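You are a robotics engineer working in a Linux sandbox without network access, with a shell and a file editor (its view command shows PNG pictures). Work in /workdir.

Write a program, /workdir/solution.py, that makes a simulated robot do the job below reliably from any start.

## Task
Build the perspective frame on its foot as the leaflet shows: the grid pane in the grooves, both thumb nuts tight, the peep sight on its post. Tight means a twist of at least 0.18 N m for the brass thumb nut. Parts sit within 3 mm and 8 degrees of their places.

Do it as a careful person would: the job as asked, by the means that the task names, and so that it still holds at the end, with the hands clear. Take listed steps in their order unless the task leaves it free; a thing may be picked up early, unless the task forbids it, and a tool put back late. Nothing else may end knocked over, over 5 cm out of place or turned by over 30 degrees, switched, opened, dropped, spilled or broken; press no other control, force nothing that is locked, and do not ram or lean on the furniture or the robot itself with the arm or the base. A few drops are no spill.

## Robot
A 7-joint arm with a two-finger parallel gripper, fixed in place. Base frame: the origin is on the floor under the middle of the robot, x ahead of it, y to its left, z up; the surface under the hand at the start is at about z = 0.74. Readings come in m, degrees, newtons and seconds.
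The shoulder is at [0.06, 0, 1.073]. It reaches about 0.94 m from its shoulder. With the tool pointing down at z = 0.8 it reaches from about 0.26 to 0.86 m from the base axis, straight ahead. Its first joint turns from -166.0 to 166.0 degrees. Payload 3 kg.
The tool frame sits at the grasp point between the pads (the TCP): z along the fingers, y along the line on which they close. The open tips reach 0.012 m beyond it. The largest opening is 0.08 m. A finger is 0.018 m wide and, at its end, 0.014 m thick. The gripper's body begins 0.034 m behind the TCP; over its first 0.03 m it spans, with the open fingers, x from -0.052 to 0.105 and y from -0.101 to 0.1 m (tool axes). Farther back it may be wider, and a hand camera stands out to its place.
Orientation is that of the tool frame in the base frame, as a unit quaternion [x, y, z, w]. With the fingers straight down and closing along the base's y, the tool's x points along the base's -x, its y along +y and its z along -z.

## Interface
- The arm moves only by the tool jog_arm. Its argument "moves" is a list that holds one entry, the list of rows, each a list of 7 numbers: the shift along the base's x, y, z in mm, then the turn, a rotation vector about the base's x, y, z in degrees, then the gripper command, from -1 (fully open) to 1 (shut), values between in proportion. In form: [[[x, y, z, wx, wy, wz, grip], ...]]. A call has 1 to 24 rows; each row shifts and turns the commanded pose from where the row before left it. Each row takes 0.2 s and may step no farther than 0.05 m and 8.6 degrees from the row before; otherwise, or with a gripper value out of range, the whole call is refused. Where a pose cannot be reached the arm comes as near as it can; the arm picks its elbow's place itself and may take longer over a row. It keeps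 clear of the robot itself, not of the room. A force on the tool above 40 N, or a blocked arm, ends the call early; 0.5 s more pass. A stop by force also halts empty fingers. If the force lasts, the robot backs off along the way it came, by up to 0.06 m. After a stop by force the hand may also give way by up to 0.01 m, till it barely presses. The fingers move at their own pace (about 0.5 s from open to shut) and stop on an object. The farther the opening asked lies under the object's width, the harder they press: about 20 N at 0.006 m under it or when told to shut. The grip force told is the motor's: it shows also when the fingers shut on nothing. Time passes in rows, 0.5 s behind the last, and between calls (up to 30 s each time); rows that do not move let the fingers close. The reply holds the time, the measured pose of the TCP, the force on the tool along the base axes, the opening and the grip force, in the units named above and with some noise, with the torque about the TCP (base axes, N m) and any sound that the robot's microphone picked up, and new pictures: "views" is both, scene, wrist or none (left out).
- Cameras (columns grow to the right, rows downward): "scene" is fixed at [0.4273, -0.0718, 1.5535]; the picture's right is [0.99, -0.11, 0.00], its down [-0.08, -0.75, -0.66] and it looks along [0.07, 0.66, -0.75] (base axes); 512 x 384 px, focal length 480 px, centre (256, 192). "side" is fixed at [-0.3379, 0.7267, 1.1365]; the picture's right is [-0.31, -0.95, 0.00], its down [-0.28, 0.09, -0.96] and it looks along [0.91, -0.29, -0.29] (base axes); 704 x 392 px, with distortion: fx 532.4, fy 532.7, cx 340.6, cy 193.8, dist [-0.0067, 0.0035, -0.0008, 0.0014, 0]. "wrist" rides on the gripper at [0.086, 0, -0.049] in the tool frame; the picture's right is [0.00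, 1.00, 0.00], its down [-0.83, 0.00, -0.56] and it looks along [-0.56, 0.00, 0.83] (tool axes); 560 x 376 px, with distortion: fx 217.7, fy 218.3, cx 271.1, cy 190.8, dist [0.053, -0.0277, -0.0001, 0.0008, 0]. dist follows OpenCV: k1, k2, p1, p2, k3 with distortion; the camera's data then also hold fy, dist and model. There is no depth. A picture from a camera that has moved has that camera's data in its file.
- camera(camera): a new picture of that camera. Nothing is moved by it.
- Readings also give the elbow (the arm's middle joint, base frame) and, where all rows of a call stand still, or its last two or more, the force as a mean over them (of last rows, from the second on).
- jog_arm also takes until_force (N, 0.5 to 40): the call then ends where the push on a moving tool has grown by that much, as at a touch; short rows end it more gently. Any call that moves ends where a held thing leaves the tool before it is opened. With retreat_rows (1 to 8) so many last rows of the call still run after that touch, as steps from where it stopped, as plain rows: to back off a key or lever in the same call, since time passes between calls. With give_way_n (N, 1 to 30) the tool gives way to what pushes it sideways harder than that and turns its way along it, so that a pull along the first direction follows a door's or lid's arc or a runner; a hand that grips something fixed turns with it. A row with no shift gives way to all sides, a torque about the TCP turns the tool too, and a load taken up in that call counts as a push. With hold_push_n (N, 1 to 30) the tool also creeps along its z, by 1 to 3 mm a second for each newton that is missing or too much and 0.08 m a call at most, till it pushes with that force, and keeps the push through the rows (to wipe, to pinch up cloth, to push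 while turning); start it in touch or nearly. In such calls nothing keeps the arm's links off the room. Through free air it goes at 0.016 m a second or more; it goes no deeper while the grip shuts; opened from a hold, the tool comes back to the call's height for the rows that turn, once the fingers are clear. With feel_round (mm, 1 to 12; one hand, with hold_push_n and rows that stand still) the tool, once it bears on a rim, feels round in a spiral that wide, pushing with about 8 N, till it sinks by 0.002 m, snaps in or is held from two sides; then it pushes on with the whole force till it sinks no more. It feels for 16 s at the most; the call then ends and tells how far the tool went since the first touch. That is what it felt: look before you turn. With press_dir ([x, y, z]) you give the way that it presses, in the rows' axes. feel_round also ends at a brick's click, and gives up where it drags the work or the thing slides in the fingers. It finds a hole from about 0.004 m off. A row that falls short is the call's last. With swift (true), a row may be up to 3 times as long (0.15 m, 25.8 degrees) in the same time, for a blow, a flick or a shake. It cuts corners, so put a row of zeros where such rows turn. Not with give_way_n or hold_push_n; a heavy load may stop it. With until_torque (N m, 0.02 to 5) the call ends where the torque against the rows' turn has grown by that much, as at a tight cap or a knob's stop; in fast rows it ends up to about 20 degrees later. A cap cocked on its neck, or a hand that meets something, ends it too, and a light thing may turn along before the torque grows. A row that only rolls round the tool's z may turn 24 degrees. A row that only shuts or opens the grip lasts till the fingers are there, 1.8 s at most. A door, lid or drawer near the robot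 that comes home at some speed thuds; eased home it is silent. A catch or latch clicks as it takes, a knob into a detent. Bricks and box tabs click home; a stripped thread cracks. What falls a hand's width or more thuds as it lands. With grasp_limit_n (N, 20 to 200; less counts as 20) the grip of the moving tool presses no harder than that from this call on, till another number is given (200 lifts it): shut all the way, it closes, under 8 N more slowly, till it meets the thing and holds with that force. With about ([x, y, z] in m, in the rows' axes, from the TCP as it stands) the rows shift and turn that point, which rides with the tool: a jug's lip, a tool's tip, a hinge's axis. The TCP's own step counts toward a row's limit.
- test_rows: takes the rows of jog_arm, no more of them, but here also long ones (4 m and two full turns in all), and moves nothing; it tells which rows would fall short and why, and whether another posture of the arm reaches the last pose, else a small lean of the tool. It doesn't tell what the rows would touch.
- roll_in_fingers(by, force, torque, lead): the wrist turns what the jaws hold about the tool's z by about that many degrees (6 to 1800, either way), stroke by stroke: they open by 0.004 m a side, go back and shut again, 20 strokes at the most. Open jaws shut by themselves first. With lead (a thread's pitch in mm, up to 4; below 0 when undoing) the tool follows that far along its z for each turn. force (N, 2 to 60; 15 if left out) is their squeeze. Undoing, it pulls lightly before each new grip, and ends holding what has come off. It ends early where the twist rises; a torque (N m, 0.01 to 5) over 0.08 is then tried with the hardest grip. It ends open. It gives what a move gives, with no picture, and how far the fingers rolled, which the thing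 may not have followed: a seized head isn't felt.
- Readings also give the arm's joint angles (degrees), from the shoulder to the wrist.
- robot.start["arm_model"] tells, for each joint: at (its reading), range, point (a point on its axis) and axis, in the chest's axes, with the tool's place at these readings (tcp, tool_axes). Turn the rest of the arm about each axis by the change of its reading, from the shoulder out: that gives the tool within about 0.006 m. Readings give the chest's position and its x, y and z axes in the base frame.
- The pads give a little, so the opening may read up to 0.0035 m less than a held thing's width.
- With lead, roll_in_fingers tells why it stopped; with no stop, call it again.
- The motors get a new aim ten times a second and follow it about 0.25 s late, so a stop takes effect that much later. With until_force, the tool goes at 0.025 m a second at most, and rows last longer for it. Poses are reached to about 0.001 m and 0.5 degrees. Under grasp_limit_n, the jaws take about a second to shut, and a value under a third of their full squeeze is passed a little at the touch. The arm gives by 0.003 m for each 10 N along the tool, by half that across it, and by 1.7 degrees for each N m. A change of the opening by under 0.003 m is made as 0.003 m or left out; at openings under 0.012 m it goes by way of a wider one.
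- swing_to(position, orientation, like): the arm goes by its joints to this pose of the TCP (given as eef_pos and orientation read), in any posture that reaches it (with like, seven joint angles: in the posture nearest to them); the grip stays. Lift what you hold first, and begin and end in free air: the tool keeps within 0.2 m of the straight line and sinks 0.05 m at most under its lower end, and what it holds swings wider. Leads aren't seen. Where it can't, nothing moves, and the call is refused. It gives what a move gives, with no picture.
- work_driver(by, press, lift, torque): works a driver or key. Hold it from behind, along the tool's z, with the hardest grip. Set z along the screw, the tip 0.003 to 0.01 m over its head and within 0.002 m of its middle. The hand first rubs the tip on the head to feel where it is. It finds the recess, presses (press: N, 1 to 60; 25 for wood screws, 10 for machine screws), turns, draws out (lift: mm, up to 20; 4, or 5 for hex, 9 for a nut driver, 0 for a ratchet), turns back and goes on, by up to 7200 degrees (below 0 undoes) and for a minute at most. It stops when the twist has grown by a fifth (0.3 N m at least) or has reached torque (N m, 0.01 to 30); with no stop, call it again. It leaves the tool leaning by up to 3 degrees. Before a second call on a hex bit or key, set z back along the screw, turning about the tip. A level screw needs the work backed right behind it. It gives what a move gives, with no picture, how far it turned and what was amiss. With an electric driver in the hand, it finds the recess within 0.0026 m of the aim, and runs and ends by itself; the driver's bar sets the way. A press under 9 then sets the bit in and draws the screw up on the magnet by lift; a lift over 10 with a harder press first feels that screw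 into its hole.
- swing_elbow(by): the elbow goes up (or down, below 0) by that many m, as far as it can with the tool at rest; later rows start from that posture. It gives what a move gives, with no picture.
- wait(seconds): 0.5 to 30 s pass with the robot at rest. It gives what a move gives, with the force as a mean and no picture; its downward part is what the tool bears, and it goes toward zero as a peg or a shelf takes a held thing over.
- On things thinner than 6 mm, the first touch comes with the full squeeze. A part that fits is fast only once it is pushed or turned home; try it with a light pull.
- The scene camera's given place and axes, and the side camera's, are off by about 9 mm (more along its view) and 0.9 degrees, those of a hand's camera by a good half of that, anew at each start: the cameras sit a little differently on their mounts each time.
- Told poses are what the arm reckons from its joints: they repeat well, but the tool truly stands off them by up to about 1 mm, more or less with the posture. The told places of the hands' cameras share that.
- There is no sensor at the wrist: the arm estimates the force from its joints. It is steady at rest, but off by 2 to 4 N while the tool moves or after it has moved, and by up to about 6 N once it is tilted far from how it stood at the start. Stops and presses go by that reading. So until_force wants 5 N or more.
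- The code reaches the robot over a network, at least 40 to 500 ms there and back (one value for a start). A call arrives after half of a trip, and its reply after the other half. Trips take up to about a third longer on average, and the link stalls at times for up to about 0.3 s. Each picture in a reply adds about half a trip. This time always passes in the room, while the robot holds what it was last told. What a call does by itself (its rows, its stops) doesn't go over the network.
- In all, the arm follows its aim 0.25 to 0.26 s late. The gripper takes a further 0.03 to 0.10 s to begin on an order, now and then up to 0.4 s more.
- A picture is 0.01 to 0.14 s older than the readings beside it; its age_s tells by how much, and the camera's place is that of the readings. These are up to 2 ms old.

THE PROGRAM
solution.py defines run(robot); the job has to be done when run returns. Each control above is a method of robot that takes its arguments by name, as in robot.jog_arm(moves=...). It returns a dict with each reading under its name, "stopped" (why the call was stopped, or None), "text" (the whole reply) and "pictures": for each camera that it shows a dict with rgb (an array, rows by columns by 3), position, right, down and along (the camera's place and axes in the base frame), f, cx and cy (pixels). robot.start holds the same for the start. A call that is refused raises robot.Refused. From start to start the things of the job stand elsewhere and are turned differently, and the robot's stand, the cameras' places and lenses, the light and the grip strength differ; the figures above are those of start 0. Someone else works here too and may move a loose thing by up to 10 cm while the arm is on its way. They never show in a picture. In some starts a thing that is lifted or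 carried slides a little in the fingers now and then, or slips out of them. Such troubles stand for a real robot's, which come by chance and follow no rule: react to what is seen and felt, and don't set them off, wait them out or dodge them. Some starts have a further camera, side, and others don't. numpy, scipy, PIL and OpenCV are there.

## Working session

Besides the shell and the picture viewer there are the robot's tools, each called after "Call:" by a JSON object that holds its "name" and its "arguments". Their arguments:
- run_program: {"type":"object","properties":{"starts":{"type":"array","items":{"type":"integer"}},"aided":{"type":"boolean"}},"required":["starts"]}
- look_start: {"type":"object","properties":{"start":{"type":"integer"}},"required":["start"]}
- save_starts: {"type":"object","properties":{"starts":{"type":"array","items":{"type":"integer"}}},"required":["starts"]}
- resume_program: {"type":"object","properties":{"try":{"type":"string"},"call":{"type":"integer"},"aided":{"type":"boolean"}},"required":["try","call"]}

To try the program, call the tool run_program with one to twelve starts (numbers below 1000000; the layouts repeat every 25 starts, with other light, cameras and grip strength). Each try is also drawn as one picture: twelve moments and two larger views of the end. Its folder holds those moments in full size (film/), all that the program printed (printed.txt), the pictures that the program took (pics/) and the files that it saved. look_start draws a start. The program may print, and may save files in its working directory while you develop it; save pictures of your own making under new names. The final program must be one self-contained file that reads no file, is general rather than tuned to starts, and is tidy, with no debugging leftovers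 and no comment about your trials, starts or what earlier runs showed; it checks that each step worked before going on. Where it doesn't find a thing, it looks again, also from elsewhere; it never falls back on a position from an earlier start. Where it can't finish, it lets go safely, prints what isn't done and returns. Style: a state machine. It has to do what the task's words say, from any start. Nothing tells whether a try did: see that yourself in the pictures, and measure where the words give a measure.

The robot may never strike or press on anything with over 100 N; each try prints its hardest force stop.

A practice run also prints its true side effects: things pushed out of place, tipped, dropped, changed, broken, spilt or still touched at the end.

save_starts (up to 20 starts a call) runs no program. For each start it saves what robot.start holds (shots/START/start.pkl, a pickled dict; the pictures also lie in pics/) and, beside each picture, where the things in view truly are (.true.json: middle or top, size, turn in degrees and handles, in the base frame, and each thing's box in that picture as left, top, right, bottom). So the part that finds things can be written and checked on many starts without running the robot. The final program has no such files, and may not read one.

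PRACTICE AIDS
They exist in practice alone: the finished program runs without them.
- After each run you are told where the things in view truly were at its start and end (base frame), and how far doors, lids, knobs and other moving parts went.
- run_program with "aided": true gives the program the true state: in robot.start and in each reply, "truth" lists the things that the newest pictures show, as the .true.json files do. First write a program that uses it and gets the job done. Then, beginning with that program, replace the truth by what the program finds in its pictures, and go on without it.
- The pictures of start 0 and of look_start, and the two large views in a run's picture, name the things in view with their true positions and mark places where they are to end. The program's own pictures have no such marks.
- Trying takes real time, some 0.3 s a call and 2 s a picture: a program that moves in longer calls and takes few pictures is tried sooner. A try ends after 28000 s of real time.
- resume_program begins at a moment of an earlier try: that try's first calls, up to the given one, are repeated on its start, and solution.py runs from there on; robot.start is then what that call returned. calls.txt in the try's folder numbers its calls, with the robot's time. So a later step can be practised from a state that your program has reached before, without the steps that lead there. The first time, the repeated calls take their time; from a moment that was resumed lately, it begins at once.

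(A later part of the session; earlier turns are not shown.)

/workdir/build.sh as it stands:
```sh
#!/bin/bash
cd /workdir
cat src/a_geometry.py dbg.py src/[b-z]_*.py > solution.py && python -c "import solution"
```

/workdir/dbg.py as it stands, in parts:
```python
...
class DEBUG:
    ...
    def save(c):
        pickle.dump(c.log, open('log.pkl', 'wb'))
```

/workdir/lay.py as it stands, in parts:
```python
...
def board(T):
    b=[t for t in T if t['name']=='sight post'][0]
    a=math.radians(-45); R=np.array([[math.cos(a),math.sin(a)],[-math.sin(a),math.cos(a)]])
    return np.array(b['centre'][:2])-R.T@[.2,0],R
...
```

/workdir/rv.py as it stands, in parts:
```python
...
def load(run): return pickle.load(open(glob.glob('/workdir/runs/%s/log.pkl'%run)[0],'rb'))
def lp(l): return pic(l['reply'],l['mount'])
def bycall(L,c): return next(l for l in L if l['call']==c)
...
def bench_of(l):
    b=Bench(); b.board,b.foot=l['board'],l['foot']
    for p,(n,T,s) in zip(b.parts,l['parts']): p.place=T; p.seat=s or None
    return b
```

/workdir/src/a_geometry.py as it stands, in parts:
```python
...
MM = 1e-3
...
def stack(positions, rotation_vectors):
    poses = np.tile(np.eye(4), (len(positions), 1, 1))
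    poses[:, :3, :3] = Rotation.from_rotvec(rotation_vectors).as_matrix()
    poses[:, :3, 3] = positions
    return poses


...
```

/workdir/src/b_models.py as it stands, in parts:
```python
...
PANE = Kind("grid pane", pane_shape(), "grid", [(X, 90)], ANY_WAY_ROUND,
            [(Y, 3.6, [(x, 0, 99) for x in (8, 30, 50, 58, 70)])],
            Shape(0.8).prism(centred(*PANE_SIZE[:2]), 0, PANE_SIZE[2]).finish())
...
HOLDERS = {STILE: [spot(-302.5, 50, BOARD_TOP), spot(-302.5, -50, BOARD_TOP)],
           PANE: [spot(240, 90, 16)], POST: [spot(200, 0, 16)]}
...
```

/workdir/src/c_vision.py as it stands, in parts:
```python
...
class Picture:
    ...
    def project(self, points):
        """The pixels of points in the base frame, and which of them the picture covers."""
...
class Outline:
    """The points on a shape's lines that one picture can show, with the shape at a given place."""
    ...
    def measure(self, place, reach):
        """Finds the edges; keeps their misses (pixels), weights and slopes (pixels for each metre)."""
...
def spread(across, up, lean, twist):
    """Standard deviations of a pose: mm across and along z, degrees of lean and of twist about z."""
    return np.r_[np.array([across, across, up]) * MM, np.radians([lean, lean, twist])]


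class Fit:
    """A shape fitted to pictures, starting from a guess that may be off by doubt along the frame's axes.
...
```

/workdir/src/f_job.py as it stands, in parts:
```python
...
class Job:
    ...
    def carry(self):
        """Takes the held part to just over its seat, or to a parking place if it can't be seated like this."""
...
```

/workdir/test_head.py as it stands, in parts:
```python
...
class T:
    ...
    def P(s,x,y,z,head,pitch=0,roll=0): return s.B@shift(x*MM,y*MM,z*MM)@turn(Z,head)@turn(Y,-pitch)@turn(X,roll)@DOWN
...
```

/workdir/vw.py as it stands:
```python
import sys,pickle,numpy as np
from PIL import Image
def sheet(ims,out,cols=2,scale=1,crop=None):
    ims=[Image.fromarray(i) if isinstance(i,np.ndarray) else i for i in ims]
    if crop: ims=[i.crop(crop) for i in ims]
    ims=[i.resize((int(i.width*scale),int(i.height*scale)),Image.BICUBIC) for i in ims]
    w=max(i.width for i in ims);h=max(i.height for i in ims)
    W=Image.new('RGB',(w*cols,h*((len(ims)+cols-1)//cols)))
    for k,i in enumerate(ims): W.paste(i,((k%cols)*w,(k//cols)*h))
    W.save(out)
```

```bash
cd /workdir && ./build.sh && cat ed.py ov.py sh.sh res.sh && sed -n 1,200p dbg.py
```

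```text
def sub(f,a,b):
    f='/workdir/src/'+[x for x in __import__('os').listdir('/workdir/src') if x.startswith(f)][0]
    s=open(f).read(); assert s.count(a)==1,(f,s.count(a),a); open(f,'w').write(s.replace(a,b))
def cut(f,a,b,new=''):
    """replace from a up to (not including) b"""
    f='/workdir/src/'+[x for x in __import__('os').listdir('/workdir/src') if x.startswith(f)][0]
    s=open(f).read(); assert s.count(a)==1,(f,s.count(a),a); i=s.index(a); j=s.index(b,i+1); open(f,'w').write(s[:i]+new+s[j:])
import sys,glob,re
for d in sorted(glob.glob('/workdir/runs/%s_*'%sys.argv[1]),key=lambda s:int(s.split('start')[1])):
    try: L=open(d+'/debug.txt').read().split('\n')
    except Exception: print(d,'no debug'); continue
    n=int(d.split('start')[1]); seq='';last=None
    ab=dict(survey='S',review='R',choose='',find='f',pick='p',examine='',carry='c',park='k',regrip='g',insert='',press='i',slot='s',tighten='t',inspect='',recover='!',give_up='G',finish='F')
    sets=[];t=''
    for l in L:
        if l.startswith('== '):
            w=l.split(); seat=' '.join(w[3:-2])
            if seat!=last and seat: seq+=' '+''.join(x[0] for x in seat.split()[:-1])+seat.split()[-1][:4]+':'; last=seat
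            seq+=ab.get(w[1],'<%s>'%w[1]); call=w[-1]
        elif l.startswith('SETBACK'): sets.append('%s %s'%(call,l[8:60].replace('the ','')))
        elif l.endswith('SLID'): seq+='~'
        elif l.startswith('   .'): t=l.split()[1]
    print('%d(L%d) %s %s'%(n,n%25,t,seq))
    if sets: print('     ',' | '.join(sets)[:420])
#!/bin/bash
# sh.sh RUN [from-pattern] : short log
sed -n "/${2:-== choose}/,\$p" /workdir/runs/$1/debug.txt | grep -v "^   \.\|truth" | cut -c1-${W:-170}
#!/bin/bash
# res.sh RUN CALL [STATE] [stop-expr] : build a resume program
cd /workdir; python mkresume.py $1 $2 $3
[ -n "$4" ] && echo "DEBUG.stop = lambda job, state: $4" >> solution.py
import pickle, time, sys, os
np.set_printoptions(precision=2, suppress=True, linewidth=220)
class DEBUG:
    B = np.eye(4); log = []; verbose = True; out = None; calls = 0; pics = 0; last = {}; fits = []; curves = []
    @classmethod
    def say(c, *a):
        if c.out is None: c.out = open('debug.txt', 'w')
        print(*a, file=c.out, flush=True)
    @classmethod
    def reply(c, arm):
        c.calls += 1
        if not c.verbose: return
        l = arm.reply; o = inverse(c.B) @ arm.pose; R = c.B[:3, :3].T
        skip = ('time_s','eef_pos','orientation','ft_force','ft_torque','opening','grip_force','joint angles','elbow','chest position','chest axes',"joints allow a turn about the tool's z of",'mean force','stops so far','truth')
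        extra = [x[:200] for x in l['text'].split('\n') if x.split(':')[0] not in skip and not x.startswith(('picture','wrist','scene','side'))]
        c.say('   .%d t%.0f' % (c.calls - 1, l['time_s']), (o[:3, 3] * 1000).round(1), 'F', (R @ arm.force).round(1), 'T', R @ arm.torque, 'op %.1f %.0f' % (l['opening'] * 1000, l['grip_force']), 'q', arm.joints.round().astype(int), (l['stopped'] or '')[:90], extra or '')
    @classmethod
    def step(c, s): return '[%.2f %.2f %.2f | %.2f %.2f %.2f]' % (*(s[:3] * 1000), *np.degrees(s[3:]))
    @classmethod
    def where(c, T, kind=None):
        T = inverse(c.B) @ T; p = T[:3, 3] if kind is None else carry(T, kind.shape.middle)
        return '(%.1f,%.1f,%.1f) z%s x%.0f' % (*(p * 1000), T[:3, 2].round(2), np.degrees(np.arctan2(T[1, 0], T[0, 0])))
    @classmethod
    def state(c, job, state):
        c.say('==', state.__name__, job.seat and job.seat.name, 'call', c.calls - 1)
        ix = lambda l, v: l.index(v) if v in l else None
        d = {k: v for k, v in vars(job).items() if isinstance(v, (np.ndarray, float, int, type(None), str))}
        c.snaps[c.calls - 1, state.__name__] = dict(fields=d, seat=ix(job.seats, job.seat), part=ix(job.bench.parts, job.part), board=job.bench.board, foot=job.bench.foot, parts=[(p.place, ix(job.seats, p.seat)) for p in job.bench.parts], aim=job.arm.aim, squeeze=job.arm.squeeze, state=state.__name__, call=c.calls - 1)
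        pickle.dump(c.snaps, open('snaps.pkl', 'wb'))
        if c.stop and c.stop(job, state): c.save(); raise SystemExit
    snaps = {}; snap = None; stop = None
    @classmethod
    def resume(c, job):
        if c.snap is None: return None
        import base64
        s = pickle.loads(base64.b64decode(c.snap)); vars(job).update(s['fields']); b = job.bench
        b.board, b.foot = s['board'], s['foot']; c.B = b.board; c.calls = s['call'] + 1
        for p, (T, k) in zip(b.parts, s['parts']): p.place, p.seat = T, None if k is None else job.seats[k]
        job.seat = None if s['seat'] is None else job.seats[s['seat']]; job.part = None if s['part'] is None else b.parts[s['part']]
        job.arm.aim, job.arm.squeeze = s['aim'], s['squeeze']
        return getattr(job, s['state'])
    @classmethod
    def err(c, job, tag):
        h = job.height(); e = offset(job.bench.foot @ job.seat.course(h, job.lean), job.arm.pose @ inverse(job.hold) @ inverse(job.twin))
        c.say('  %-8s' % tag, c.step(e), 'h %.1f (%.1f) t %.0f F' % (h * 1000, (h - job.seat.depth) * 1000, job.arm.reply['time_s']), (c.B[:3, :3].T @ job.arm.force).round(1), job.arm.stopped[17:50])
    @classmethod
    def picture(c, job):
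        r = job.arm.reply; c.pics += 1
        c.log.append(dict(call=c.calls - 1, reply={k: r[k] for k in ('pictures', 'eef_pos', 'orientation', 'opening', 'truth') if k in r}, mount=job.mount, hold=job.hold, seat=job.seat and job.seat.name, board=job.bench.board, foot=job.bench.foot, pale=job.pale, parts=[(p.kind.name, p.place, bool(p.seat)) for p in job.bench.parts], fits=[]))
        if job.pale is not None:
            for t in r.get('truth', []):
                p = carry(inverse(c.B), np.array(t['centre'])) * 1000; old = c.last.setdefault(t['name'], [])
                if 'board' not in t['name'] and all(np.linalg.norm(p - q) > 1.6 for q in old):
                    old.append(p); c.say('      truth', t['name'], p.round(1), 'yaw %.0f tilt %d' % ((t['yaw'] + 225) % 360 - 180, t['tilt']))
    @classmethod
    def fit(c, picture, things):
        names = {k.shape: k.name for k in (SILL, RAIL, STILE, PANE, NUT, POST, SIGHT)}
        if c.log: c.log[-1]['fits'] += [(names.get(s, 'foot'), T) for s, T in things]
    @classmethod
    def save(c):
        pickle.dump(c.log, open('log.pkl', 'wb'))
```

Call:
{"name": "run_program", "arguments": {"starts": [216], "aided": true}}

```text
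start 216: the program ran to its end; ended at 797 s after 252 calls; force stops 0; side effects: none; picture: runs/022_start216/film.png
truly, at the start (base frame, m): lipped sill middle [0.402, 0.699, 0.761], turned 32.0 degrees; head rail middle [0.332, 0.721, 0.758], turned 45.0 degrees; grooved stile middle [0.249, 0.734, 0.807], turned -45.0 degrees; grooved stile middle [0.32, 0.804, 0.807], turned -45.0 degrees; grid pane middle [0.732, 0.449, 0.81], turned -45.0 degrees; sight post middle [0.64, 0.414, 0.791], turned -45.0 degrees; peep sight middle [0.439, 0.414, 0.774], turned -162.0 degrees; brass thumb nut middle [0.771, 0.333, 0.752], turned 93.0 degrees; brass thumb nut middle [0.619, 0.291, 0.759], turned -118.0 degrees; frame foot middle [0.499, 0.555, 0.835], turned -45.0 degrees; frame parts board middle [0.499, 0.555, 0.757], turned -45.0 degrees
truly, at the end (base frame, m): lipped sill middle [0.541, 0.597, 0.785], turned -45.0 degrees; head rail middle [0.541, 0.597, 0.904], turned -45.0 degrees; grooved stile middle [0.479, 0.659, 0.843], turned -45.0 degrees; grooved stile middle [0.603, 0.535, 0.843], turned 135.0 degrees; grid pane middle [0.541, 0.597, 0.842], turned 135.0 degrees; sight post middle [0.451, 0.507, 0.797], turned -45.0 degrees; peep sight middle [0.451, 0.506, 0.844], turned 135.0 degrees; brass thumb nut middle [0.477, 0.661, 0.917], turned 102.0 degrees; brass thumb nut middle [0.604, 0.533, 0.917], turned -117.0 degrees; frame foot middle [0.498, 0.555, 0.835], turned -45.0 degrees; frame parts board middle [0.499, 0.555, 0.757], turned -45.0 degrees; perspective frame leaflet middle [0.673, 0.76, 0.873], turned -45.0 degrees
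The frame is built.
```

Call:
{"name": "run_program", "arguments": {"starts": [217,218,219,220,221,222,223,224,205], "aided": true}}

```text
start 217: the program ran to its end; ended at 923 s after 305 calls; force stops 0; side effects: none; picture: runs/023_start217/film.png
truly, at the start (base frame, m): lipped sill middle [0.52, 0.534, 0.761], turned 45.0 degrees; head rail middle [0.474, 0.58, 0.758], turned 45.0 degrees; grooved stile middle [0.391, 0.592, 0.807], turned -45.0 degrees; grooved stile middle [0.461, 0.663, 0.807], turned -45.0 degrees; grid pane middle [0.873, 0.308, 0.81], turned -45.0 degrees; sight post middle [0.781, 0.272, 0.791], turned -45.0 degrees; peep sight middle [0.819, 0.188, 0.774], turned 30.0 degrees; brass thumb nut middle [0.781, 0.218, 0.759], turned 81.0 degrees; brass thumb nut middle [0.704, 0.239, 0.759], turned -5.0 degrees; frame foot middle [0.64, 0.414, 0.835], turned -45.0 degrees; frame parts board middle [0.64, 0.414, 0.757], turned -45.0 degrees
truly, at the end (base frame, m): lipped sill middle [0.683, 0.458, 0.785], turned -45.0 degrees; head rail middle [0.683, 0.457, 0.904], turned -45.0 degrees; grooved stile middle [0.621, 0.519, 0.843], turned -45.0 degrees; grooved stile middle [0.745, 0.395, 0.843], turned 135.0 degrees; grid pane middle [0.683, 0.457, 0.842], turned -45.0 degrees; sight post middle [0.593, 0.367, 0.797], turned -45.0 degrees; peep sight middle [0.593, 0.367, 0.844], turned 135.0 degrees; brass thumb nut middle [0.619, 0.521, 0.917], turned 143.0 degrees; brass thumb nut middle [0.747, 0.394, 0.917], turned -102.0 degrees; frame foot middle [0.64, 0.415, 0.835], turned -45.0 degrees; frame parts board middle [0.64, 0.416, 0.757], turned -45.0 degrees; perspective frame leaflet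 middle [0.827, 0.601, 0.873], turned -45.0 degrees
The frame is built.

start 218: the program ran to its end; ended at 840 s after 231 calls; force stops 0; side effects: none; picture: runs/023_start218/film.png
truly, at the start (base frame, m): lipped sill middle [0.343, 0.711, 0.761], turned 45.0 degrees; head rail middle [0.297, 0.757, 0.758], turned 45.0 degrees; grooved stile middle [0.214, 0.769, 0.807], turned -45.0 degrees; grooved stile middle [0.285, 0.84, 0.807], turned -45.0 degrees; grid pane middle [0.696, 0.484, 0.81], turned -45.0 degrees; sight post middle [0.605, 0.449, 0.791], turned -45.0 degrees; peep sight middle [0.67, 0.445, 0.774], turned -75.0 degrees; brass thumb nut middle [0.531, 0.305, 0.759], turned 176.0 degrees; brass thumb nut middle [0.682, 0.342, 0.759], turned 176.0 degrees; frame foot middle [0.463, 0.59, 0.835], turned -45.0 degrees; frame parts board middle [0.463, 0.59, 0.757], turned -45.0 degrees
truly, at the end (base frame, m): lipped sill middle [0.505, 0.633, 0.785], turned -45.0 degrees; head rail middle [0.505, 0.633, 0.904], turned -45.0 degrees; grooved stile middle [0.443, 0.695, 0.843], turned -46.0 degrees; grooved stile middle [0.567, 0.571, 0.843], turned 135.0 degrees; grid pane middle [0.505, 0.633, 0.842], turned 135.0 degrees; sight post middle [0.415, 0.543, 0.797], turned -45.0 degrees; peep sight middle [0.415, 0.543, 0.844], turned -45.0 degrees; brass thumb nut middle [0.441, 0.697, 0.917], turned 174.0 degrees; brass thumb nut middle [0.569, 0.57, 0.917], turned 169.0 degrees; frame foot middle [0.463, 0.591, 0.835], turned -45.0 degrees; frame parts board middle [0.463, 0.59, 0.757], turned -45.0 degrees; perspective frame leaflet middle [0.65, 0.778, 0.873], turned -45.0 degrees
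The frame is built.

start 219: the program ran to its end; ended at 802 s after 247 calls; force stops 0; side effects: none; picture: runs/023_start219/film.png
truly, at the start (base frame, m): lipped sill middle [0.414, 0.64, 0.761], turned 45.0 degrees; head rail middle [0.368, 0.686, 0.758], turned 45.0 degrees; grooved stile middle [0.285, 0.698, 0.807], turned -45.0 degrees; grooved stile middle [0.355, 0.769, 0.807], turned -45.0 degrees; grid pane middle [0.767, 0.414, 0.81], turned -45.0 degrees; sight post middle [0.675, 0.378, 0.791], turned -45.0 degrees; peep sight middle [0.506, 0.33, 0.774], turned -125.0 degrees; brass thumb nut middle [0.774, 0.349, 0.759], turned 40.0 degrees; brass thumb nut middle [0.721, 0.241, 0.759], turned 138.0 degrees
truly, at the end (base frame, m): lipped sill middle [0.576, 0.563, 0.785], turned -45.0 degrees; head rail middle [0.576, 0.563, 0.904], turned -45.0 degrees; grooved stile middle [0.514, 0.625, 0.843], turned -45.0 degrees; grooved stile middle [0.638, 0.501, 0.843], turned 135.0 degrees; grid pane middle [0.576, 0.563, 0.842], turned -45.0 degrees; sight post middle [0.485, 0.472, 0.797], turned -45.0 degrees; peep sight middle [0.486, 0.472, 0.844], turned -45.0 degrees; brass thumb nut middle [0.64, 0.499, 0.917], turned 19.0 degrees; brass thumb nut middle [0.512, 0.626, 0.917], turned 137.0 degrees; frame foot middle [0.534, 0.52, 0.835], turned -45.0 degrees; frame parts board middle [0.534, 0.52, 0.757], turned -45.0 degrees; perspective frame leaflet middle [0.721, 0.707, 0.873], turned -45.0 degrees
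The frame is built.

start 220: the program ran to its end; ended at 786 s after 254 calls; force stops 0; side effects: none; picture: runs/023_start220/film.png
truly, at the start (base frame, m): lipped sill middle [0.414, 0.64, 0.761], turned 45.0 degrees; head rail middle [0.361, 0.706, 0.758], turned -132.0 degrees; grooved stile middle [0.285, 0.698, 0.807], turned -45.0 degrees; grooved stile middle [0.355, 0.769, 0.807], turned -45.0 degrees; grid pane middle [0.767, 0.414, 0.81], turned -45.0 degrees; sight post middle [0.675, 0.378, 0.791], turned -45.0 degrees; peep sight middle [0.523, 0.327, 0.774], turned 105.0 degrees; brass thumb nut middle [0.67, 0.305, 0.759], turned -172.0 degrees; brass thumb nut middle [0.698, 0.192, 0.753], turned -135.0 degrees
truly, at the end (base frame, m): lipped sill middle [0.577, 0.562, 0.785], turned -45.0 degrees; head rail middle [0.576, 0.562, 0.904], turned 135.0 degrees; grooved stile middle [0.515, 0.624, 0.843], turned -44.0 degrees; grooved stile middle [0.638, 0.5, 0.843], turned 135.0 degrees; grid pane middle [0.576, 0.562, 0.842], turned -45.0 degrees; sight post middle [0.486, 0.472, 0.797], turned -45.0 degrees; peep sight middle [0.487, 0.472, 0.844], turned 135.0 degrees; brass thumb nut middle [0.64, 0.498, 0.917], turned -179.0 degrees; brass thumb nut middle [0.513, 0.626, 0.917], turned -141.0 degrees; frame foot middle [0.534, 0.52, 0.835], turned -45.0 degrees; frame parts board middle [0.534, 0.52, 0.757], turned -45.0 degrees; perspective frame leaflet middle [0.721, 0.707, 0.873], turned -45.0 degrees
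The frame is built.

start 221: the program ran to its end; ended at 998 s after 311 calls; force stops 0; side effects: none; picture: runs/023_start221/film.png
truly, at the start (base frame, m): lipped sill middle [0.378, 0.675, 0.761], turned 45.0 degrees; head rail middle [0.259, 0.669, 0.758], turned -144.0 degrees; grooved stile middle [0.249, 0.734, 0.807], turned -45.0 degrees; grooved stile middle [0.32, 0.804, 0.807], turned -45.0 degrees; grid pane middle [0.732, 0.449, 0.81], turned -45.0 degrees; sight post middle [0.64, 0.414, 0.791], turned -45.0 degrees; peep sight middle [0.419, 0.366, 0.754], turned 57.0 degrees; brass thumb nut middle [0.758, 0.288, 0.747], turned -63.0 degrees; brass thumb nut middle [0.7, 0.263, 0.752], turned -108.0 degrees; frame foot middle [0.499, 0.555, 0.835], turned -45.0 degrees; frame parts board middle [0.499, 0.555, 0.757], turned -45.0 degrees
truly, at the end (base frame, m): lipped sill middle [0.541, 0.597, 0.785], turned -45.0 degrees; head rail middle [0.541, 0.597, 0.904], turned 135.0 degrees; grooved stile middle [0.479, 0.659, 0.843], turned -46.0 degrees; grooved stile middle [0.602, 0.535, 0.843], turned 136.0 degrees; grid pane middle [0.54, 0.597, 0.842], turned 135.0 degrees; sight post middle [0.45, 0.507, 0.797], turned -45.0 degrees; peep sight middle [0.45, 0.507, 0.844], turned -45.0 degrees; brass thumb nut middle [0.477, 0.661, 0.917], turned -136.0 degrees; brass thumb nut middle [0.604, 0.533, 0.917], turned -73.0 degrees; frame foot middle [0.498, 0.555, 0.835], turned -45.0 degrees; frame parts board middle [0.499, 0.555, 0.757], turned -45.0 degrees; perspective frame leaflet middle [0.686, 0.742, 0.873], turned -45.0 degrees
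The frame is built.

start 222: the program ran to its end; ended at 751 s after 229 calls; force stops 0; side effects: none; picture: runs/023_start222/film.png
truly, at the start (base frame, m): lipped sill middle [0.378, 0.675, 0.761], turned 45.0 degrees; head rail middle [0.332, 0.721, 0.758], turned 45.0 degrees; grooved stile middle [0.249, 0.734, 0.807], turned -45.0 degrees; grooved stile middle [0.32, 0.804, 0.807], turned -45.0 degrees; grid pane middle [0.732, 0.449, 0.81], turned -45.0 degrees; sight post middle [0.64, 0.414, 0.791], turned -45.0 degrees; peep sight middle [0.438, 0.32, 0.746], turned -51.0 degrees; brass thumb nut middle [0.577, 0.244, 0.75], turned -104.0 degrees; brass thumb nut middle [0.674, 0.312, 0.759], turned -153.0 degrees; frame foot middle [0.499, 0.555, 0.835], turned -45.0 degrees; frame parts board middle [0.499, 0.555, 0.757], turned -45.0 degrees
truly, at the end (base frame, m): lipped sill middle [0.541, 0.597, 0.785], turned -45.0 degrees; head rail middle [0.541, 0.597, 0.904], turned -45.0 degrees; grooved stile middle [0.479, 0.659, 0.843], turned -46.0 degrees; grooved stile middle [0.603, 0.535, 0.843], turned 135.0 degrees; grid pane middle [0.541, 0.597, 0.842], turned -45.0 degrees; sight post middle [0.45, 0.507, 0.797], turned -45.0 degrees; peep sight middle [0.45, 0.507, 0.844], turned 135.0 degrees; brass thumb nut middle [0.477, 0.661, 0.917], turned -134.0 degrees; brass thumb nut middle [0.604, 0.533, 0.917], turned -172.0 degrees; frame foot middle [0.498, 0.555, 0.835], turned -45.0 degrees; frame parts board middle [0.499, 0.555, 0.757], turned -45.0 degrees; perspective frame leaflet middle [0.68, 0.759, 0.873], turned -45.0 degrees
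The frame is built.

start 223: the program ran to its end; ended at 878 s after 270 calls; force stops 0; side effects: none; picture: runs/023_start223/film.png
truly, at the start (base frame, m): lipped sill middle [0.449, 0.605, 0.761], turned 45.0 degrees; head rail middle [0.403, 0.651, 0.758], turned 45.0 degrees; grooved stile middle [0.32, 0.663, 0.807], turned -45.0 degrees; grooved stile middle [0.391, 0.734, 0.807], turned -45.0 degrees; grid pane middle [0.803, 0.378, 0.81], turned -45.0 degrees; sight post middle [0.711, 0.343, 0.791], turned -45.0 degrees; peep sight middle [0.607, 0.301, 0.774], turned -15.0 degrees; brass thumb nut middle [0.831, 0.411, 0.759], turned 80.0 degrees; brass thumb nut middle [0.803, 0.284, 0.759], turned 176.0 degrees
truly, at the end (base frame, m): lipped sill middle [0.612, 0.527, 0.785], turned -45.0 degrees; head rail middle [0.612, 0.527, 0.904], turned -45.0 degrees; grooved stile middle [0.549, 0.589, 0.843], turned -45.0 degrees; grooved stile middle [0.673, 0.466, 0.843], turned 136.0 degrees; grid pane middle [0.611, 0.527, 0.842], turned -45.0 degrees; sight post middle [0.521, 0.436, 0.797], turned -45.0 degrees; peep sight middle [0.521, 0.436, 0.844], turned -45.0 degrees; brass thumb nut middle [0.548, 0.59, 0.917], turned -12.0 degrees; brass thumb nut middle [0.675, 0.463, 0.917], turned 151.0 degrees; frame foot middle [0.569, 0.484, 0.835], turned -45.0 degrees; frame parts board middle [0.569, 0.484, 0.757], turned -45.0 degrees; perspective frame leaflet middle [0.756, 0.672, 0.873], turned -45.0 degrees
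The frame is built.

start 224: the program ran to its end; ended at 850 s after 267 calls; force stops 0; side effects: none; picture: runs/023_start224/film.png
truly, at the start (base frame, m): lipped sill middle [0.414, 0.64, 0.761], turned 45.0 degrees; head rail middle [0.395, 0.723, 0.758], turned 42.0 degrees; grooved stile middle [0.285, 0.698, 0.807], turned -45.0 degrees; grooved stile middle [0.355, 0.769, 0.807], turned -45.0 degrees; grid pane middle [0.767, 0.414, 0.81], turned -45.0 degrees; sight post middle [0.675, 0.378, 0.791], turned -45.0 degrees; peep sight middle [0.6, 0.274, 0.774], turned -16.0 degrees; brass thumb nut middle [0.713, 0.276, 0.759], turned 149.0 degrees; brass thumb nut middle [0.684, 0.23, 0.759], turned 26.0 degrees; frame foot middle [0.534, 0.52, 0.835], turned -45.0 degrees; frame parts board middle [0.534, 0.52, 0.757], turned -45.0 degrees
truly, at the end (base frame, m): lipped sill middle [0.577, 0.563, 0.785], turned -45.0 degrees; head rail middle [0.577, 0.563, 0.904], turned -45.0 degrees; grooved stile middle [0.515, 0.625, 0.843], turned -45.0 degrees; grooved stile middle [0.639, 0.501, 0.843], turned 134.0 degrees; grid pane middle [0.577, 0.563, 0.842], turned -45.0 degrees; sight post middle [0.487, 0.472, 0.797], turned -45.0 degrees; peep sight middle [0.487, 0.473, 0.844], turned -45.0 degrees; brass thumb nut middle [0.641, 0.499, 0.917], turned 141.0 degrees; brass thumb nut middle [0.513, 0.626, 0.917], turned 35.0 degrees; frame foot middle [0.534, 0.52, 0.835], turned -45.0 degrees; frame parts board middle [0.534, 0.52, 0.757], turned -45.0 degrees; perspective frame leaflet middle [0.75, 0.691, 0.873], turned -44.0 degrees
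The frame is built.

start 205: the program ran to its end; ended at 670 s after 309 calls; force stops 0; side effects: none; picture: runs/023_start205/film.png
truly, at the start (base frame, m): lipped sill middle [0.378, 0.675, 0.761], turned 45.0 degrees; head rail middle [0.253, 0.562, 0.749], turned 135.0 degrees; grooved stile middle [0.249, 0.734, 0.807], turned -45.0 degrees; grooved stile middle [0.32, 0.804, 0.807], turned -45.0 degrees; grid pane middle [0.732, 0.449, 0.81], turned -45.0 degrees; sight post middle [0.64, 0.414, 0.791], turned -45.0 degrees; peep sight middle [0.605, 0.288, 0.774], turned -112.0 degrees; brass thumb nut middle [0.483, 0.368, 0.759], turned 37.0 degrees; brass thumb nut middle [0.667, 0.231, 0.753], turned -77.0 degrees
truly, at the end (base frame, m): lipped sill middle [0.541, 0.597, 0.785], turned -45.0 degrees; head rail middle [0.253, 0.562, 0.749], turned 135.0 degrees; grooved stile middle [0.479, 0.66, 0.843], turned -45.0 degrees; grooved stile middle [0.603, 0.535, 0.843], turned 135.0 degrees; grid pane middle [0.732, 0.449, 0.81], turned -45.0 degrees; sight post middle [0.64, 0.414, 0.791], turned -45.0 degrees; peep sight middle [0.605, 0.288, 0.774], turned -112.0 degrees; brass thumb nut middle [0.483, 0.368, 0.759], turned 37.0 degrees; brass thumb nut middle [0.667, 0.231, 0.752], turned -76.0 degrees; frame foot middle [0.499, 0.555, 0.835], turned -45.0 degrees; frame parts board middle [0.499, 0.555, 0.757], turned -45.0 degrees; perspective frame leaflet middle [0.686, 0.742, 0.873], turned -45.0 degrees
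Stopped because the grid pane is not where it seemed to be. Not done: the grid pane, the head rail, the right thumb nut, the left thumb nut, the post, the peep sight.
```

```bash
cd /workdir && python ov.py 022; python ov.py 023; W=150 ./sh.sh 023_start205 "== choose the left stile" | sed -n 1,90p | tail -50
```

```text
216(L16) t797 S sill:pci~~~!fpi rstil:pci lstil:pci gpane:pcs hrail:pci rtnut:pct ltnut:p~ckfpct post:pci psigh:pciF
      32 sill does not go in
205(L5) t670 S sill:pci rstil:pci lstil:pci gpane:pf!Rf!Rf!R!Rf!Rf!Rf!R!Rf!RfGF
      88 grid pane is not where it seemed to be | 114 grid pane is not where it seemed to be | 139 grid pane is not where it seemed to be | 146 grid pane is nowhere to be seen | 183 grid pane is not where it seemed to be | 208 grid pane is not where it seemed to be | 233 grid pane is not where it seemed to be | 240 grid pane is nowhere to be seen | 277 grid pane is not where it seemed to be | 302 grid pane is not where it 
217(L17) t923 S sill:pci~ rstil:pci lstil:pci gpane:p!gcs hrail:pci rtnut:p~ct ltnut:pfp!Rfpckfpct post:pci psigh:pciF
      94 grid pane turned in fingers | 185 fingers missed thumb nut
218(L18) t840 S sill:pci rstil:pckfpci lstil:pci gpane:pcs hrail:pci rtnut:pct ltnut:pct post:pci psigh:pciF
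219(L19) t802 S sill:pfpci rstil:pci lstil:pci gpane:pcs!gcs hrail:pci rtnut:pct ltnut:pct post:pci psigh:pciF
      115 grid pane does not go into its grooves
220(L20) t786 S sill:pci rstil:pci lstil:pci gpane:pcs!gcs hrail:pci rtnut:pct ltnut:pckfpct post:pci psigh:pciF
      98 grid pane does not go into its grooves
221(L21) t998 S sill:pci rstil:pci lstil:pci gpane:pf!Rf!Rfpcs hrail:pci rtnut:pct ltnut:pckfpckfpct post:pci psigh:pciF
      89 grid pane is not where it seemed to be | 115 grid pane is not where it seemed to be
222(L22) t751 S sill:pci rstil:pci lstil:pci gpane:pcs hrail:pci rtnut:pct ltnut:pckfpct post:pci psigh:pciF
223(L23) t878 S sill:pci rstil:pci lstil:pci gpane:pcs hrail:pci~ rtnut:pct ltnut:Rfpckfpct post:pci psigh:pfpciF
224(L24) t850 S sill:pci~~~!fpi rstil:pci lstil:pci gpane:pcs!gcs hrail:pci rtnut:pc~ct ltnut:pct post:pci psigh:pfpciF
      32 sill does not go in | 128 grid pane does not go into its grooves
  guess peep sight ('0.75 0.75', '(264.1,-114.3,34.3) z[-0. -0.  1.] x-67')
  guess grid pane ('0.54 0.54', '(240.2,90.7,71.2) z[-0.   -0.01  1.  ] x0')
  search grid pane None
  search head rail ('0.72', '(-178.0,-171.5,10.8) z[ 0.01 -0.94  0.33] x1')
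SETBACK the grid pane is nowhere to be seen
== recover the grid pane call 164
== review the grid pane call 165
  guess head rail ('0.70 0.70', '(-178.4,-169.2,9.8) z[ 0.01 -0.99  0.12] x1')
  guess post ('0.82 0.82', '(199.8,-0.3,52.1) z[-0.01 -0.01  1.  ] x1')
  guess thumb nut ('0.80 0.80', '(120.8,-142.9,20.0) z[ 0.   -0.01  1.  ] x-68')
  guess thumb nut ('0.76 0.76', '(348.1,-109.9,13.6) z[ 0.81 -0.04  0.59] x-144')
  guess peep sight ('0.77 0.77', '(263.7,-114.1,35.2) z[ 0.01 -0.    1.  ] x-67')
  guess grid pane ('0.71 0.71', '(239.8,91.1,71.9) z[-0.    0.01  1.  ] x0')
== choose the grid pane call 183
== find the grid pane call 183
  guess grid pane ('0.49 0.49', '(239.3,89.7,70.7) z[-0. -0.  1.] x-0')
  search grid pane None
SETBACK the grid pane is not where it seemed to be
== recover the grid pane call 189
== review the grid pane call 190
  guess head rail ('0.65 0.65', '(-178.3,-169.5,8.9) z[ 0.01 -1.    0.1 ] x0')
  guess post ('0.73 0.73', '(199.9,-0.1,51.9) z[-0.   -0.01  1.  ] x1')
  guess thumb nut ('0.81 0.81', '(121.1,-143.0,19.4) z[-0.   -0.01  1.  ] x-69')
  guess thumb nut ('0.77 0.77', '(348.6,-110.0,13.6) z[ 0.81 -0.04  0.58] x-145')
  guess peep sight ('0.78 0.78', '(264.1,-114.0,34.8) z[-0. -0.  1.] x-67')
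  guess grid pane ('0.63 0.63', '(239.9,90.9,71.4) z[-0.   -0.01  1.  ] x-0')
== choose the grid pane call 208
== find the grid pane call 208
  guess grid pane ('0.49 0.49', '(-0.5,60.1,131.3) z[ 0. -0.  1.] x-0')
  search grid pane None
SETBACK the grid pane is not where it seemed to be
== recover the grid pane call 214
== review the grid pane call 215
  guess head rail ('0.73 0.73', '(-178.6,-168.6,9.9) z[ 0.01 -1.    0.  ] x0')
  guess post ('0.78 0.78', '(199.9,-0.1,51.4) z[-0. -0.  1.] x-0')
  guess thumb nut ('0.77 0.77', '(121.2,-142.9,19.3) z[-0.   -0.01  1.  ] x-69')
  guess thumb nut ('0.80 0.80', '(349.1,-110.1,13.0) z[ 0.81 -0.04  0.59] x-145')
  guess peep sight ('0.77 0.77', '(264.2,-114.2,34.5) z[-0.01 -0.    1.  ] x-67')
  guess grid pane ('0.67 0.67', '(239.8,91.0,71.3) z[-0. -0.  1.] x0')
== choose the grid pane call 233
== find the grid pane call 233
  guess grid pane ('0.51 0.51', '(-0.5,60.1,131.3) z[ 0. -0.  1.] x0')
  search grid pane None
SETBACK the grid pane is not where it seemed to be
== recover the grid pane call 239
== review the grid pane call 240
  guess head rail ('0.58 0.58', '(-178.4,-168.7,9.1) z[ 0.01 -1.   -0.  ] x1')
  guess post ('0.74 0.74', '(199.7,-0.2,51.4) z[0. 0. 1.] x-0')
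  guess thumb nut ('0.77 0.77', '(121.1,-143.0,19.4) z[-0. -0.  1.] x-69')
  guess thumb nut ('0.76 0.76', '(348.7,-110.0,13.0) z[ 0.8  -0.05  0.59] x-146')
```

```bash
cd /workdir && cat rv.py && W=150 ./sh.sh 023_start205 "== choose the grid pane" | head -14; W=150 ./sh.sh 023_start221 "== choose the left stile" | grep -A14 "== pick the grid" | head -16; python - <<'E'
import pickle
L=pickle.load(open('/workdir/runs/023_start205/log.pkl','rb'))
print([e['call'] for e in L if 70<e['call']<120])
E
```

```text
from off import *
SH={k.name:k.shape for k in (SILL,RAIL,STILE,PANE,NUT,POST,SIGHT)}; SH['foot']=FOOT
KD={k.name:k for k in (SILL,RAIL,STILE,PANE,NUT,POST,SIGHT)}
def load(run): return pickle.load(open(glob.glob('/workdir/runs/%s/log.pkl'%run)[0],'rb'))
def lp(l): return pic(l['reply'],l['mount'])
def bycall(L,c): return next(l for l in L if l['call']==c)
if __name__=='__main__':
    L=load(sys.argv[1]); sc=float(os.environ.get('S',2)); ims=[]
    for c in sys.argv[2:]:
        raw=c.endswith('r'); l=bycall(L,int(c.rstrip('r')))
        ims.append(draw(lp(l),[] if raw else [(SH[n],T) for n,T in l['fits']],sc))
    sheet(ims,'v/a.png',cols=int(os.environ.get('C',1 if sc>=2 else 2)))
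START=pickle.load(open('/workdir/shots/0/start.pkl','rb'))
def bench_of(l):
    b=Bench(); b.board,b.foot=l['board'],l['foot']
    for p,(n,T,s) in zip(b.parts,l['parts']): p.place=T; p.seat=s or None
    return b
== choose the grid pane call 114
== find the grid pane call 114
  guess grid pane ('0.51 0.51', '(-0.6,59.6,127.5) z[0.   0.01 1.  ] x1')
  search grid pane None
SETBACK the grid pane is not where it seemed to be
== recover the grid pane call 120
== review the grid pane call 121
  guess head rail ('0.70 0.70', '(-178.5,-168.6,9.8) z[ 0.01 -1.   -0.01] x1')
  guess post ('0.78 0.78', '(199.8,-0.1,51.4) z[-0.01 -0.01  1.  ] x0')
  guess thumb nut ('0.78 0.78', '(121.0,-142.9,19.4) z[0. 0. 1.] x-69')
  guess thumb nut ('0.79 0.79', '(349.0,-110.1,13.5) z[ 0.81 -0.04  0.58] x-144')
  guess peep sight ('0.77 0.77', '(263.9,-114.3,34.6) z[-0.01 -0.    1.  ] x-67')
  guess grid pane ('0.69 0.69', '(239.8,91.0,71.4) z[-0.  0.  1.] x-0')
== choose the grid pane call 139
== pick the grid pane call 84
  picking 5.8 (181.9,91.0,115.7) z[ 0.13 -0.   -0.99] x-0 grasp [-58.  -0.  99.] 0.0036000000000000003 0.022 
  refit 0.75 0.29 [-0.08 0.09 0.11 | 0.09 0.08 0.02] [-0.00 -0.22 0.01 | 0.00 -0.00 0.47]
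== find the grid pane call 89
  guess grid pane ('0.57 0.57', '(239.6,90.0,71.0) z[0. 0. 1.] x0')
  search grid pane None
SETBACK the grid pane is not where it seemed to be
== recover the grid pane call 96
== review the grid pane call 97
  guess head rail ('0.91 0.91', '(-250.0,-89.3,18.7) z[ 0.02 -0.    1.  ] x-99')
  guess post ('0.76 0.76', '(200.1,-0.3,51.3) z[-0. -0.  1.] x1')
  guess thumb nut ('0.77 0.77', '(372.0,-5.7,7.7) z[-0. -0. -1.] x143')
  guess thumb nut ('0.81 0.81', '(349.2,-64.1,13.0) z[0.77 0.04 0.64] x-140')
  guess peep sight ('0.84 0.84', '(77.6,-190.8,14.2) z[ 0.2  -0.97  0.17] x-79')
  guess grid pane ('0.72 0.72', '(240.0,90.6,71.4) z[-0.   -0.01  1.  ] x0')
--
[72, 76, 83, 88, 91, 93, 95, 98, 100, 102, 104, 106, 108, 110, 112, 114, 116, 118]
```

```bash
cd /workdir && grep -n "== pick the grid" -A4 runs/023_start205/debug.txt | grep -v "   \." | head -5; S=1.4 C=2 python rv.py 023_start205 88r 88 91r 93r 95r 104r
```

```text
182:== pick the grid pane call 83
183-  picking 4.9 (181.4,90.3,115.8) z[ 0.13  0.01 -0.99] x0 grasp [-58.   0.  99.] 0.0036000000000000003 0.022 
```

View /workdir/v/a.png

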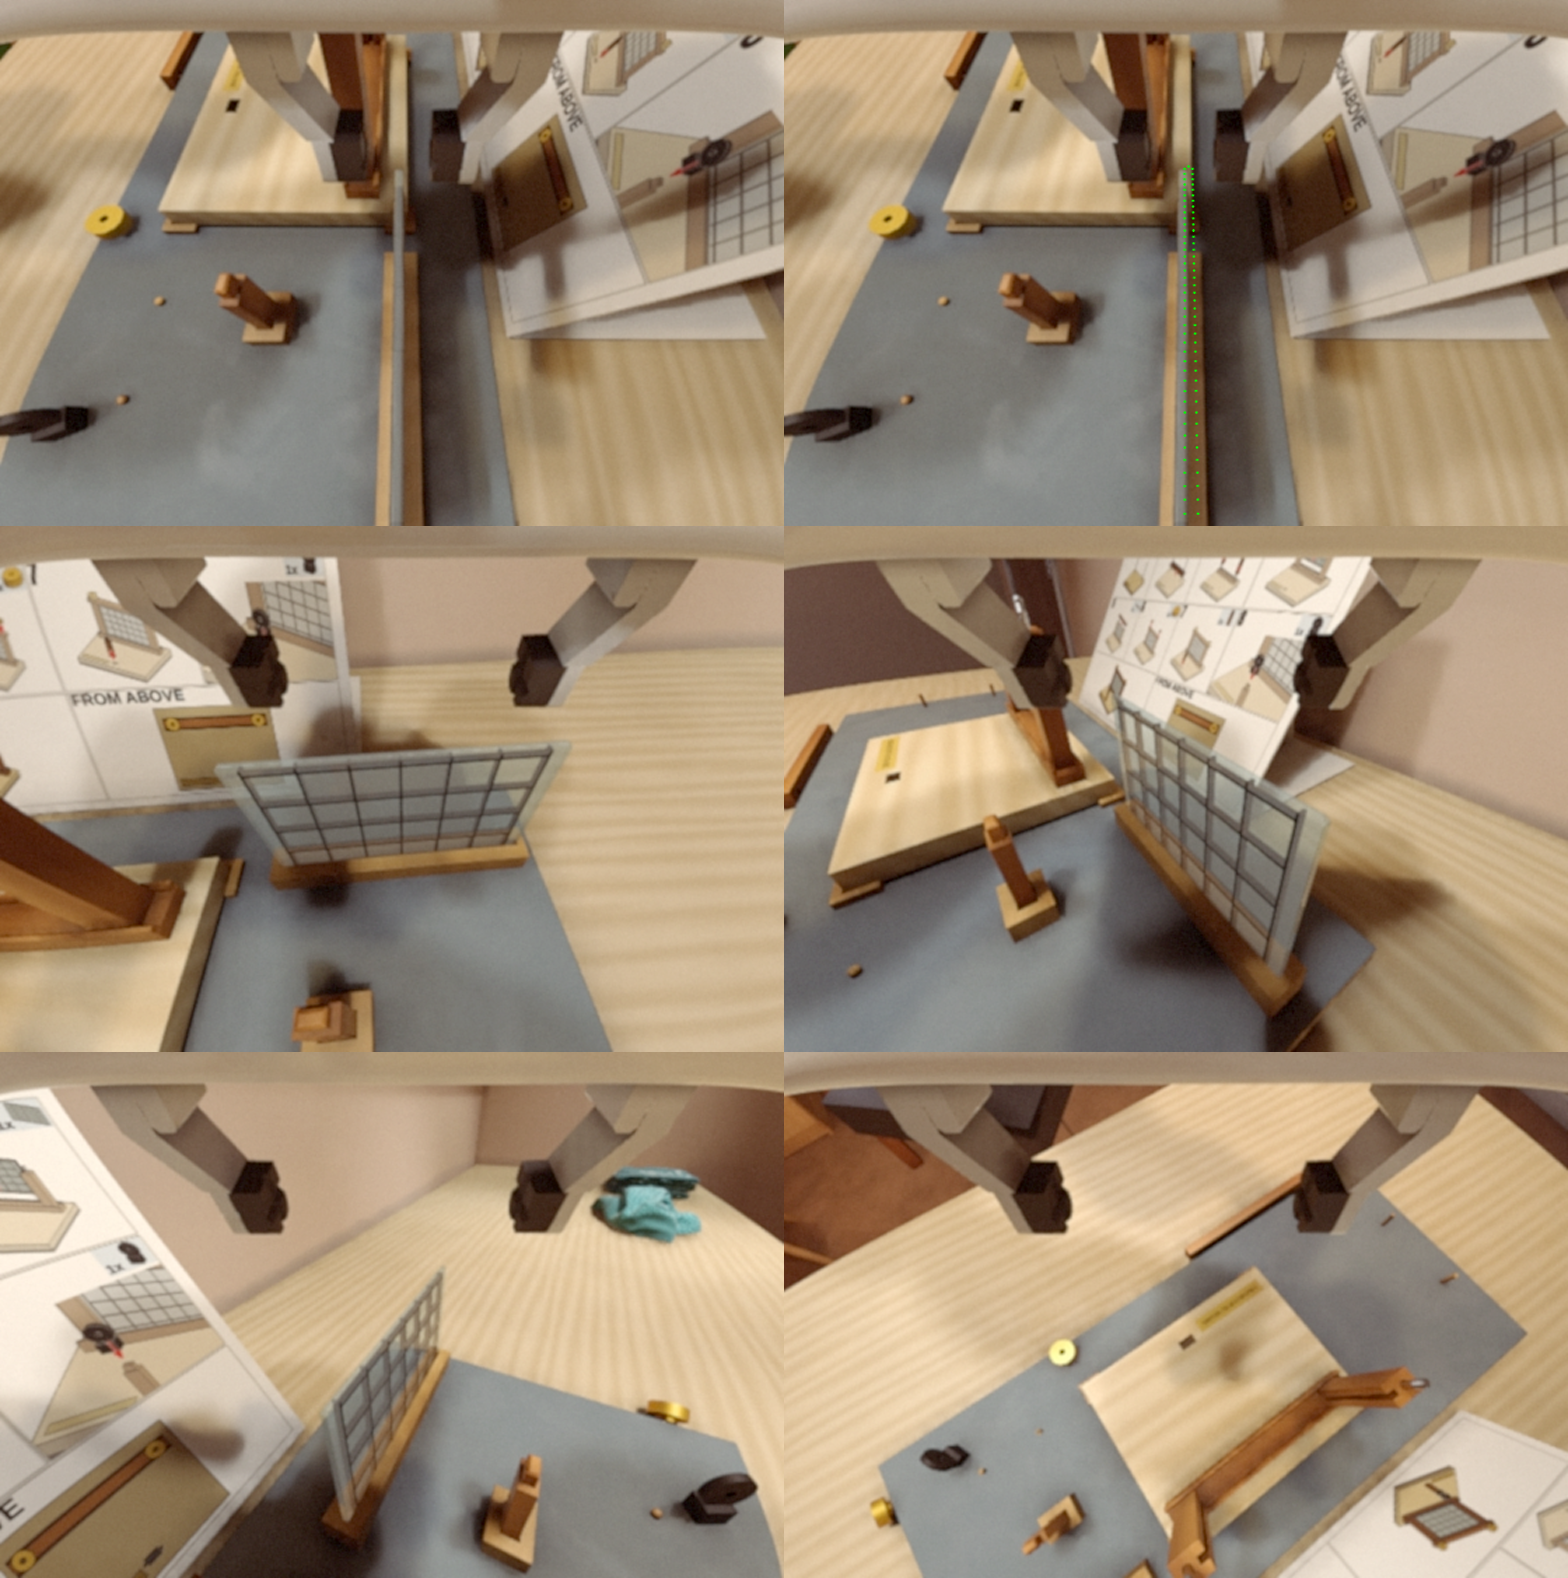

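```bash
cd /workdir && cat off.py | head -40; cat > t22.py <<'E'
from rv import *
L=load('023_start205'); l=bycall(L,91); b=bench_of(l); P=[lp(bycall(L,c)) for c in (91,93,95)]
things=b.things(b.parts[0])
fit=Fit(P,PANE.shape,b.board@HOLDERS[PANE][0],spread(1.5,1,1.5,3),things)
print(fit.support,fit.amount)
ims=[]
for p in P:
    o=Outline(p,PANE.shape,fit.place,things); o.measure(fit.place,1.5); k=PANE.shape.kinds[o.shown]
    print([(kk,int((k==kk).sum()),round(float(o.share[k==kk].sum()),1),round(float((o.share*o.met)[k==kk].sum()/o.share[k==kk].sum()),2)) for kk in (0,2)])
p=P[0]
# rectify on the front face
for y in (-1.8,0,1.8):
    xs,zs=np.meshgrid(np.arange(-90,90,.2),np.arange(115,-5,-.2))
    px,_=p.project(carry(fit.place,np.stack([xs,xs*0+y,zs],-1)*MM))
    im=cv2.remap(p.rgb,px.astype(np.float32),None,cv2.INTER_CUBIC).copy()
    for x in range(-72,73,24):
        for z in np.arange(6.5,103,24): cv2.circle(im,(int((x+90)*5),int((115-z)*5)),3,(255,0,0),-1)
    if y!=0: ims.append(im)
Image.fromarray(np.hstack(ims)).save('v/a.png')
E
python t22.py
```

```text
import pickle,glob,time,os,sys,types
for f in sorted(glob.glob('/workdir/src/*.py')):
    exec(compile(open(f).read(),f,'exec'))
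    if f.endswith('a_geometry.py'): exec(open('/workdir/dbg.py').read())
DEBUG.out=sys.stdout
from vw import sheet,Image
def fake(r): return types.SimpleNamespace(pose=pose(r['eef_pos'],Rotation.from_quat(r['orientation']).as_matrix()),opening=r['opening'])
def pic(r,mount=CAMERA_MOUNT): return Picture(r['pictures']['wrist'],fake(r),mount)
def surveys(): return sorted(glob.glob('/workdir/runs/00[89]_*/log.pkl'))
def draw(p,things,scale=2,gam=0.7,flip=True,crop=None):
    im=cv2.resize((255*(p.rgb/255.)**gam).astype(np.uint8),None,fx=scale,fy=scale,interpolation=cv2.INTER_CUBIC)
    for s,T in things:
        o=Outline(p,s,T,[t for t in things if t[1] is not T or t[0] is not s])
        if not len(o.shown): continue
        for u,sh in zip((o.lay(T)[1]+0.5)*scale-0.5,o.share): cv2.circle(im,(int(round(u[0]*16)),int(round(u[1]*16))),10,(0,255,0) if sh>0.16 else (255,0,255),-1,cv2.LINE_AA,4)
    if crop is not None:
        c=p.project(np.array(crop[0]))[0]*scale; r=int(crop[1]*scale); im=cv2.getRectSubPix(im,(2*r,2*r),(float(np.clip(round(c[0]),0,im.shape[1]-1)),float(np.clip(round(c[1]),0,im.shape[0]-1))))
    return im[::-1,::-1].copy() if flip else im
0.5204199478446644 1344.2778108244859
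[(0, 174, 162.7, 0.37), (2, 402, 348.2, 0.69)]
[(0, 206, 182.4, 0.43), (2, 402, 356.9, 0.55)]
[(0, 206, 144.9, 0.52), (2, 402, 289.9, 0.33)]
```

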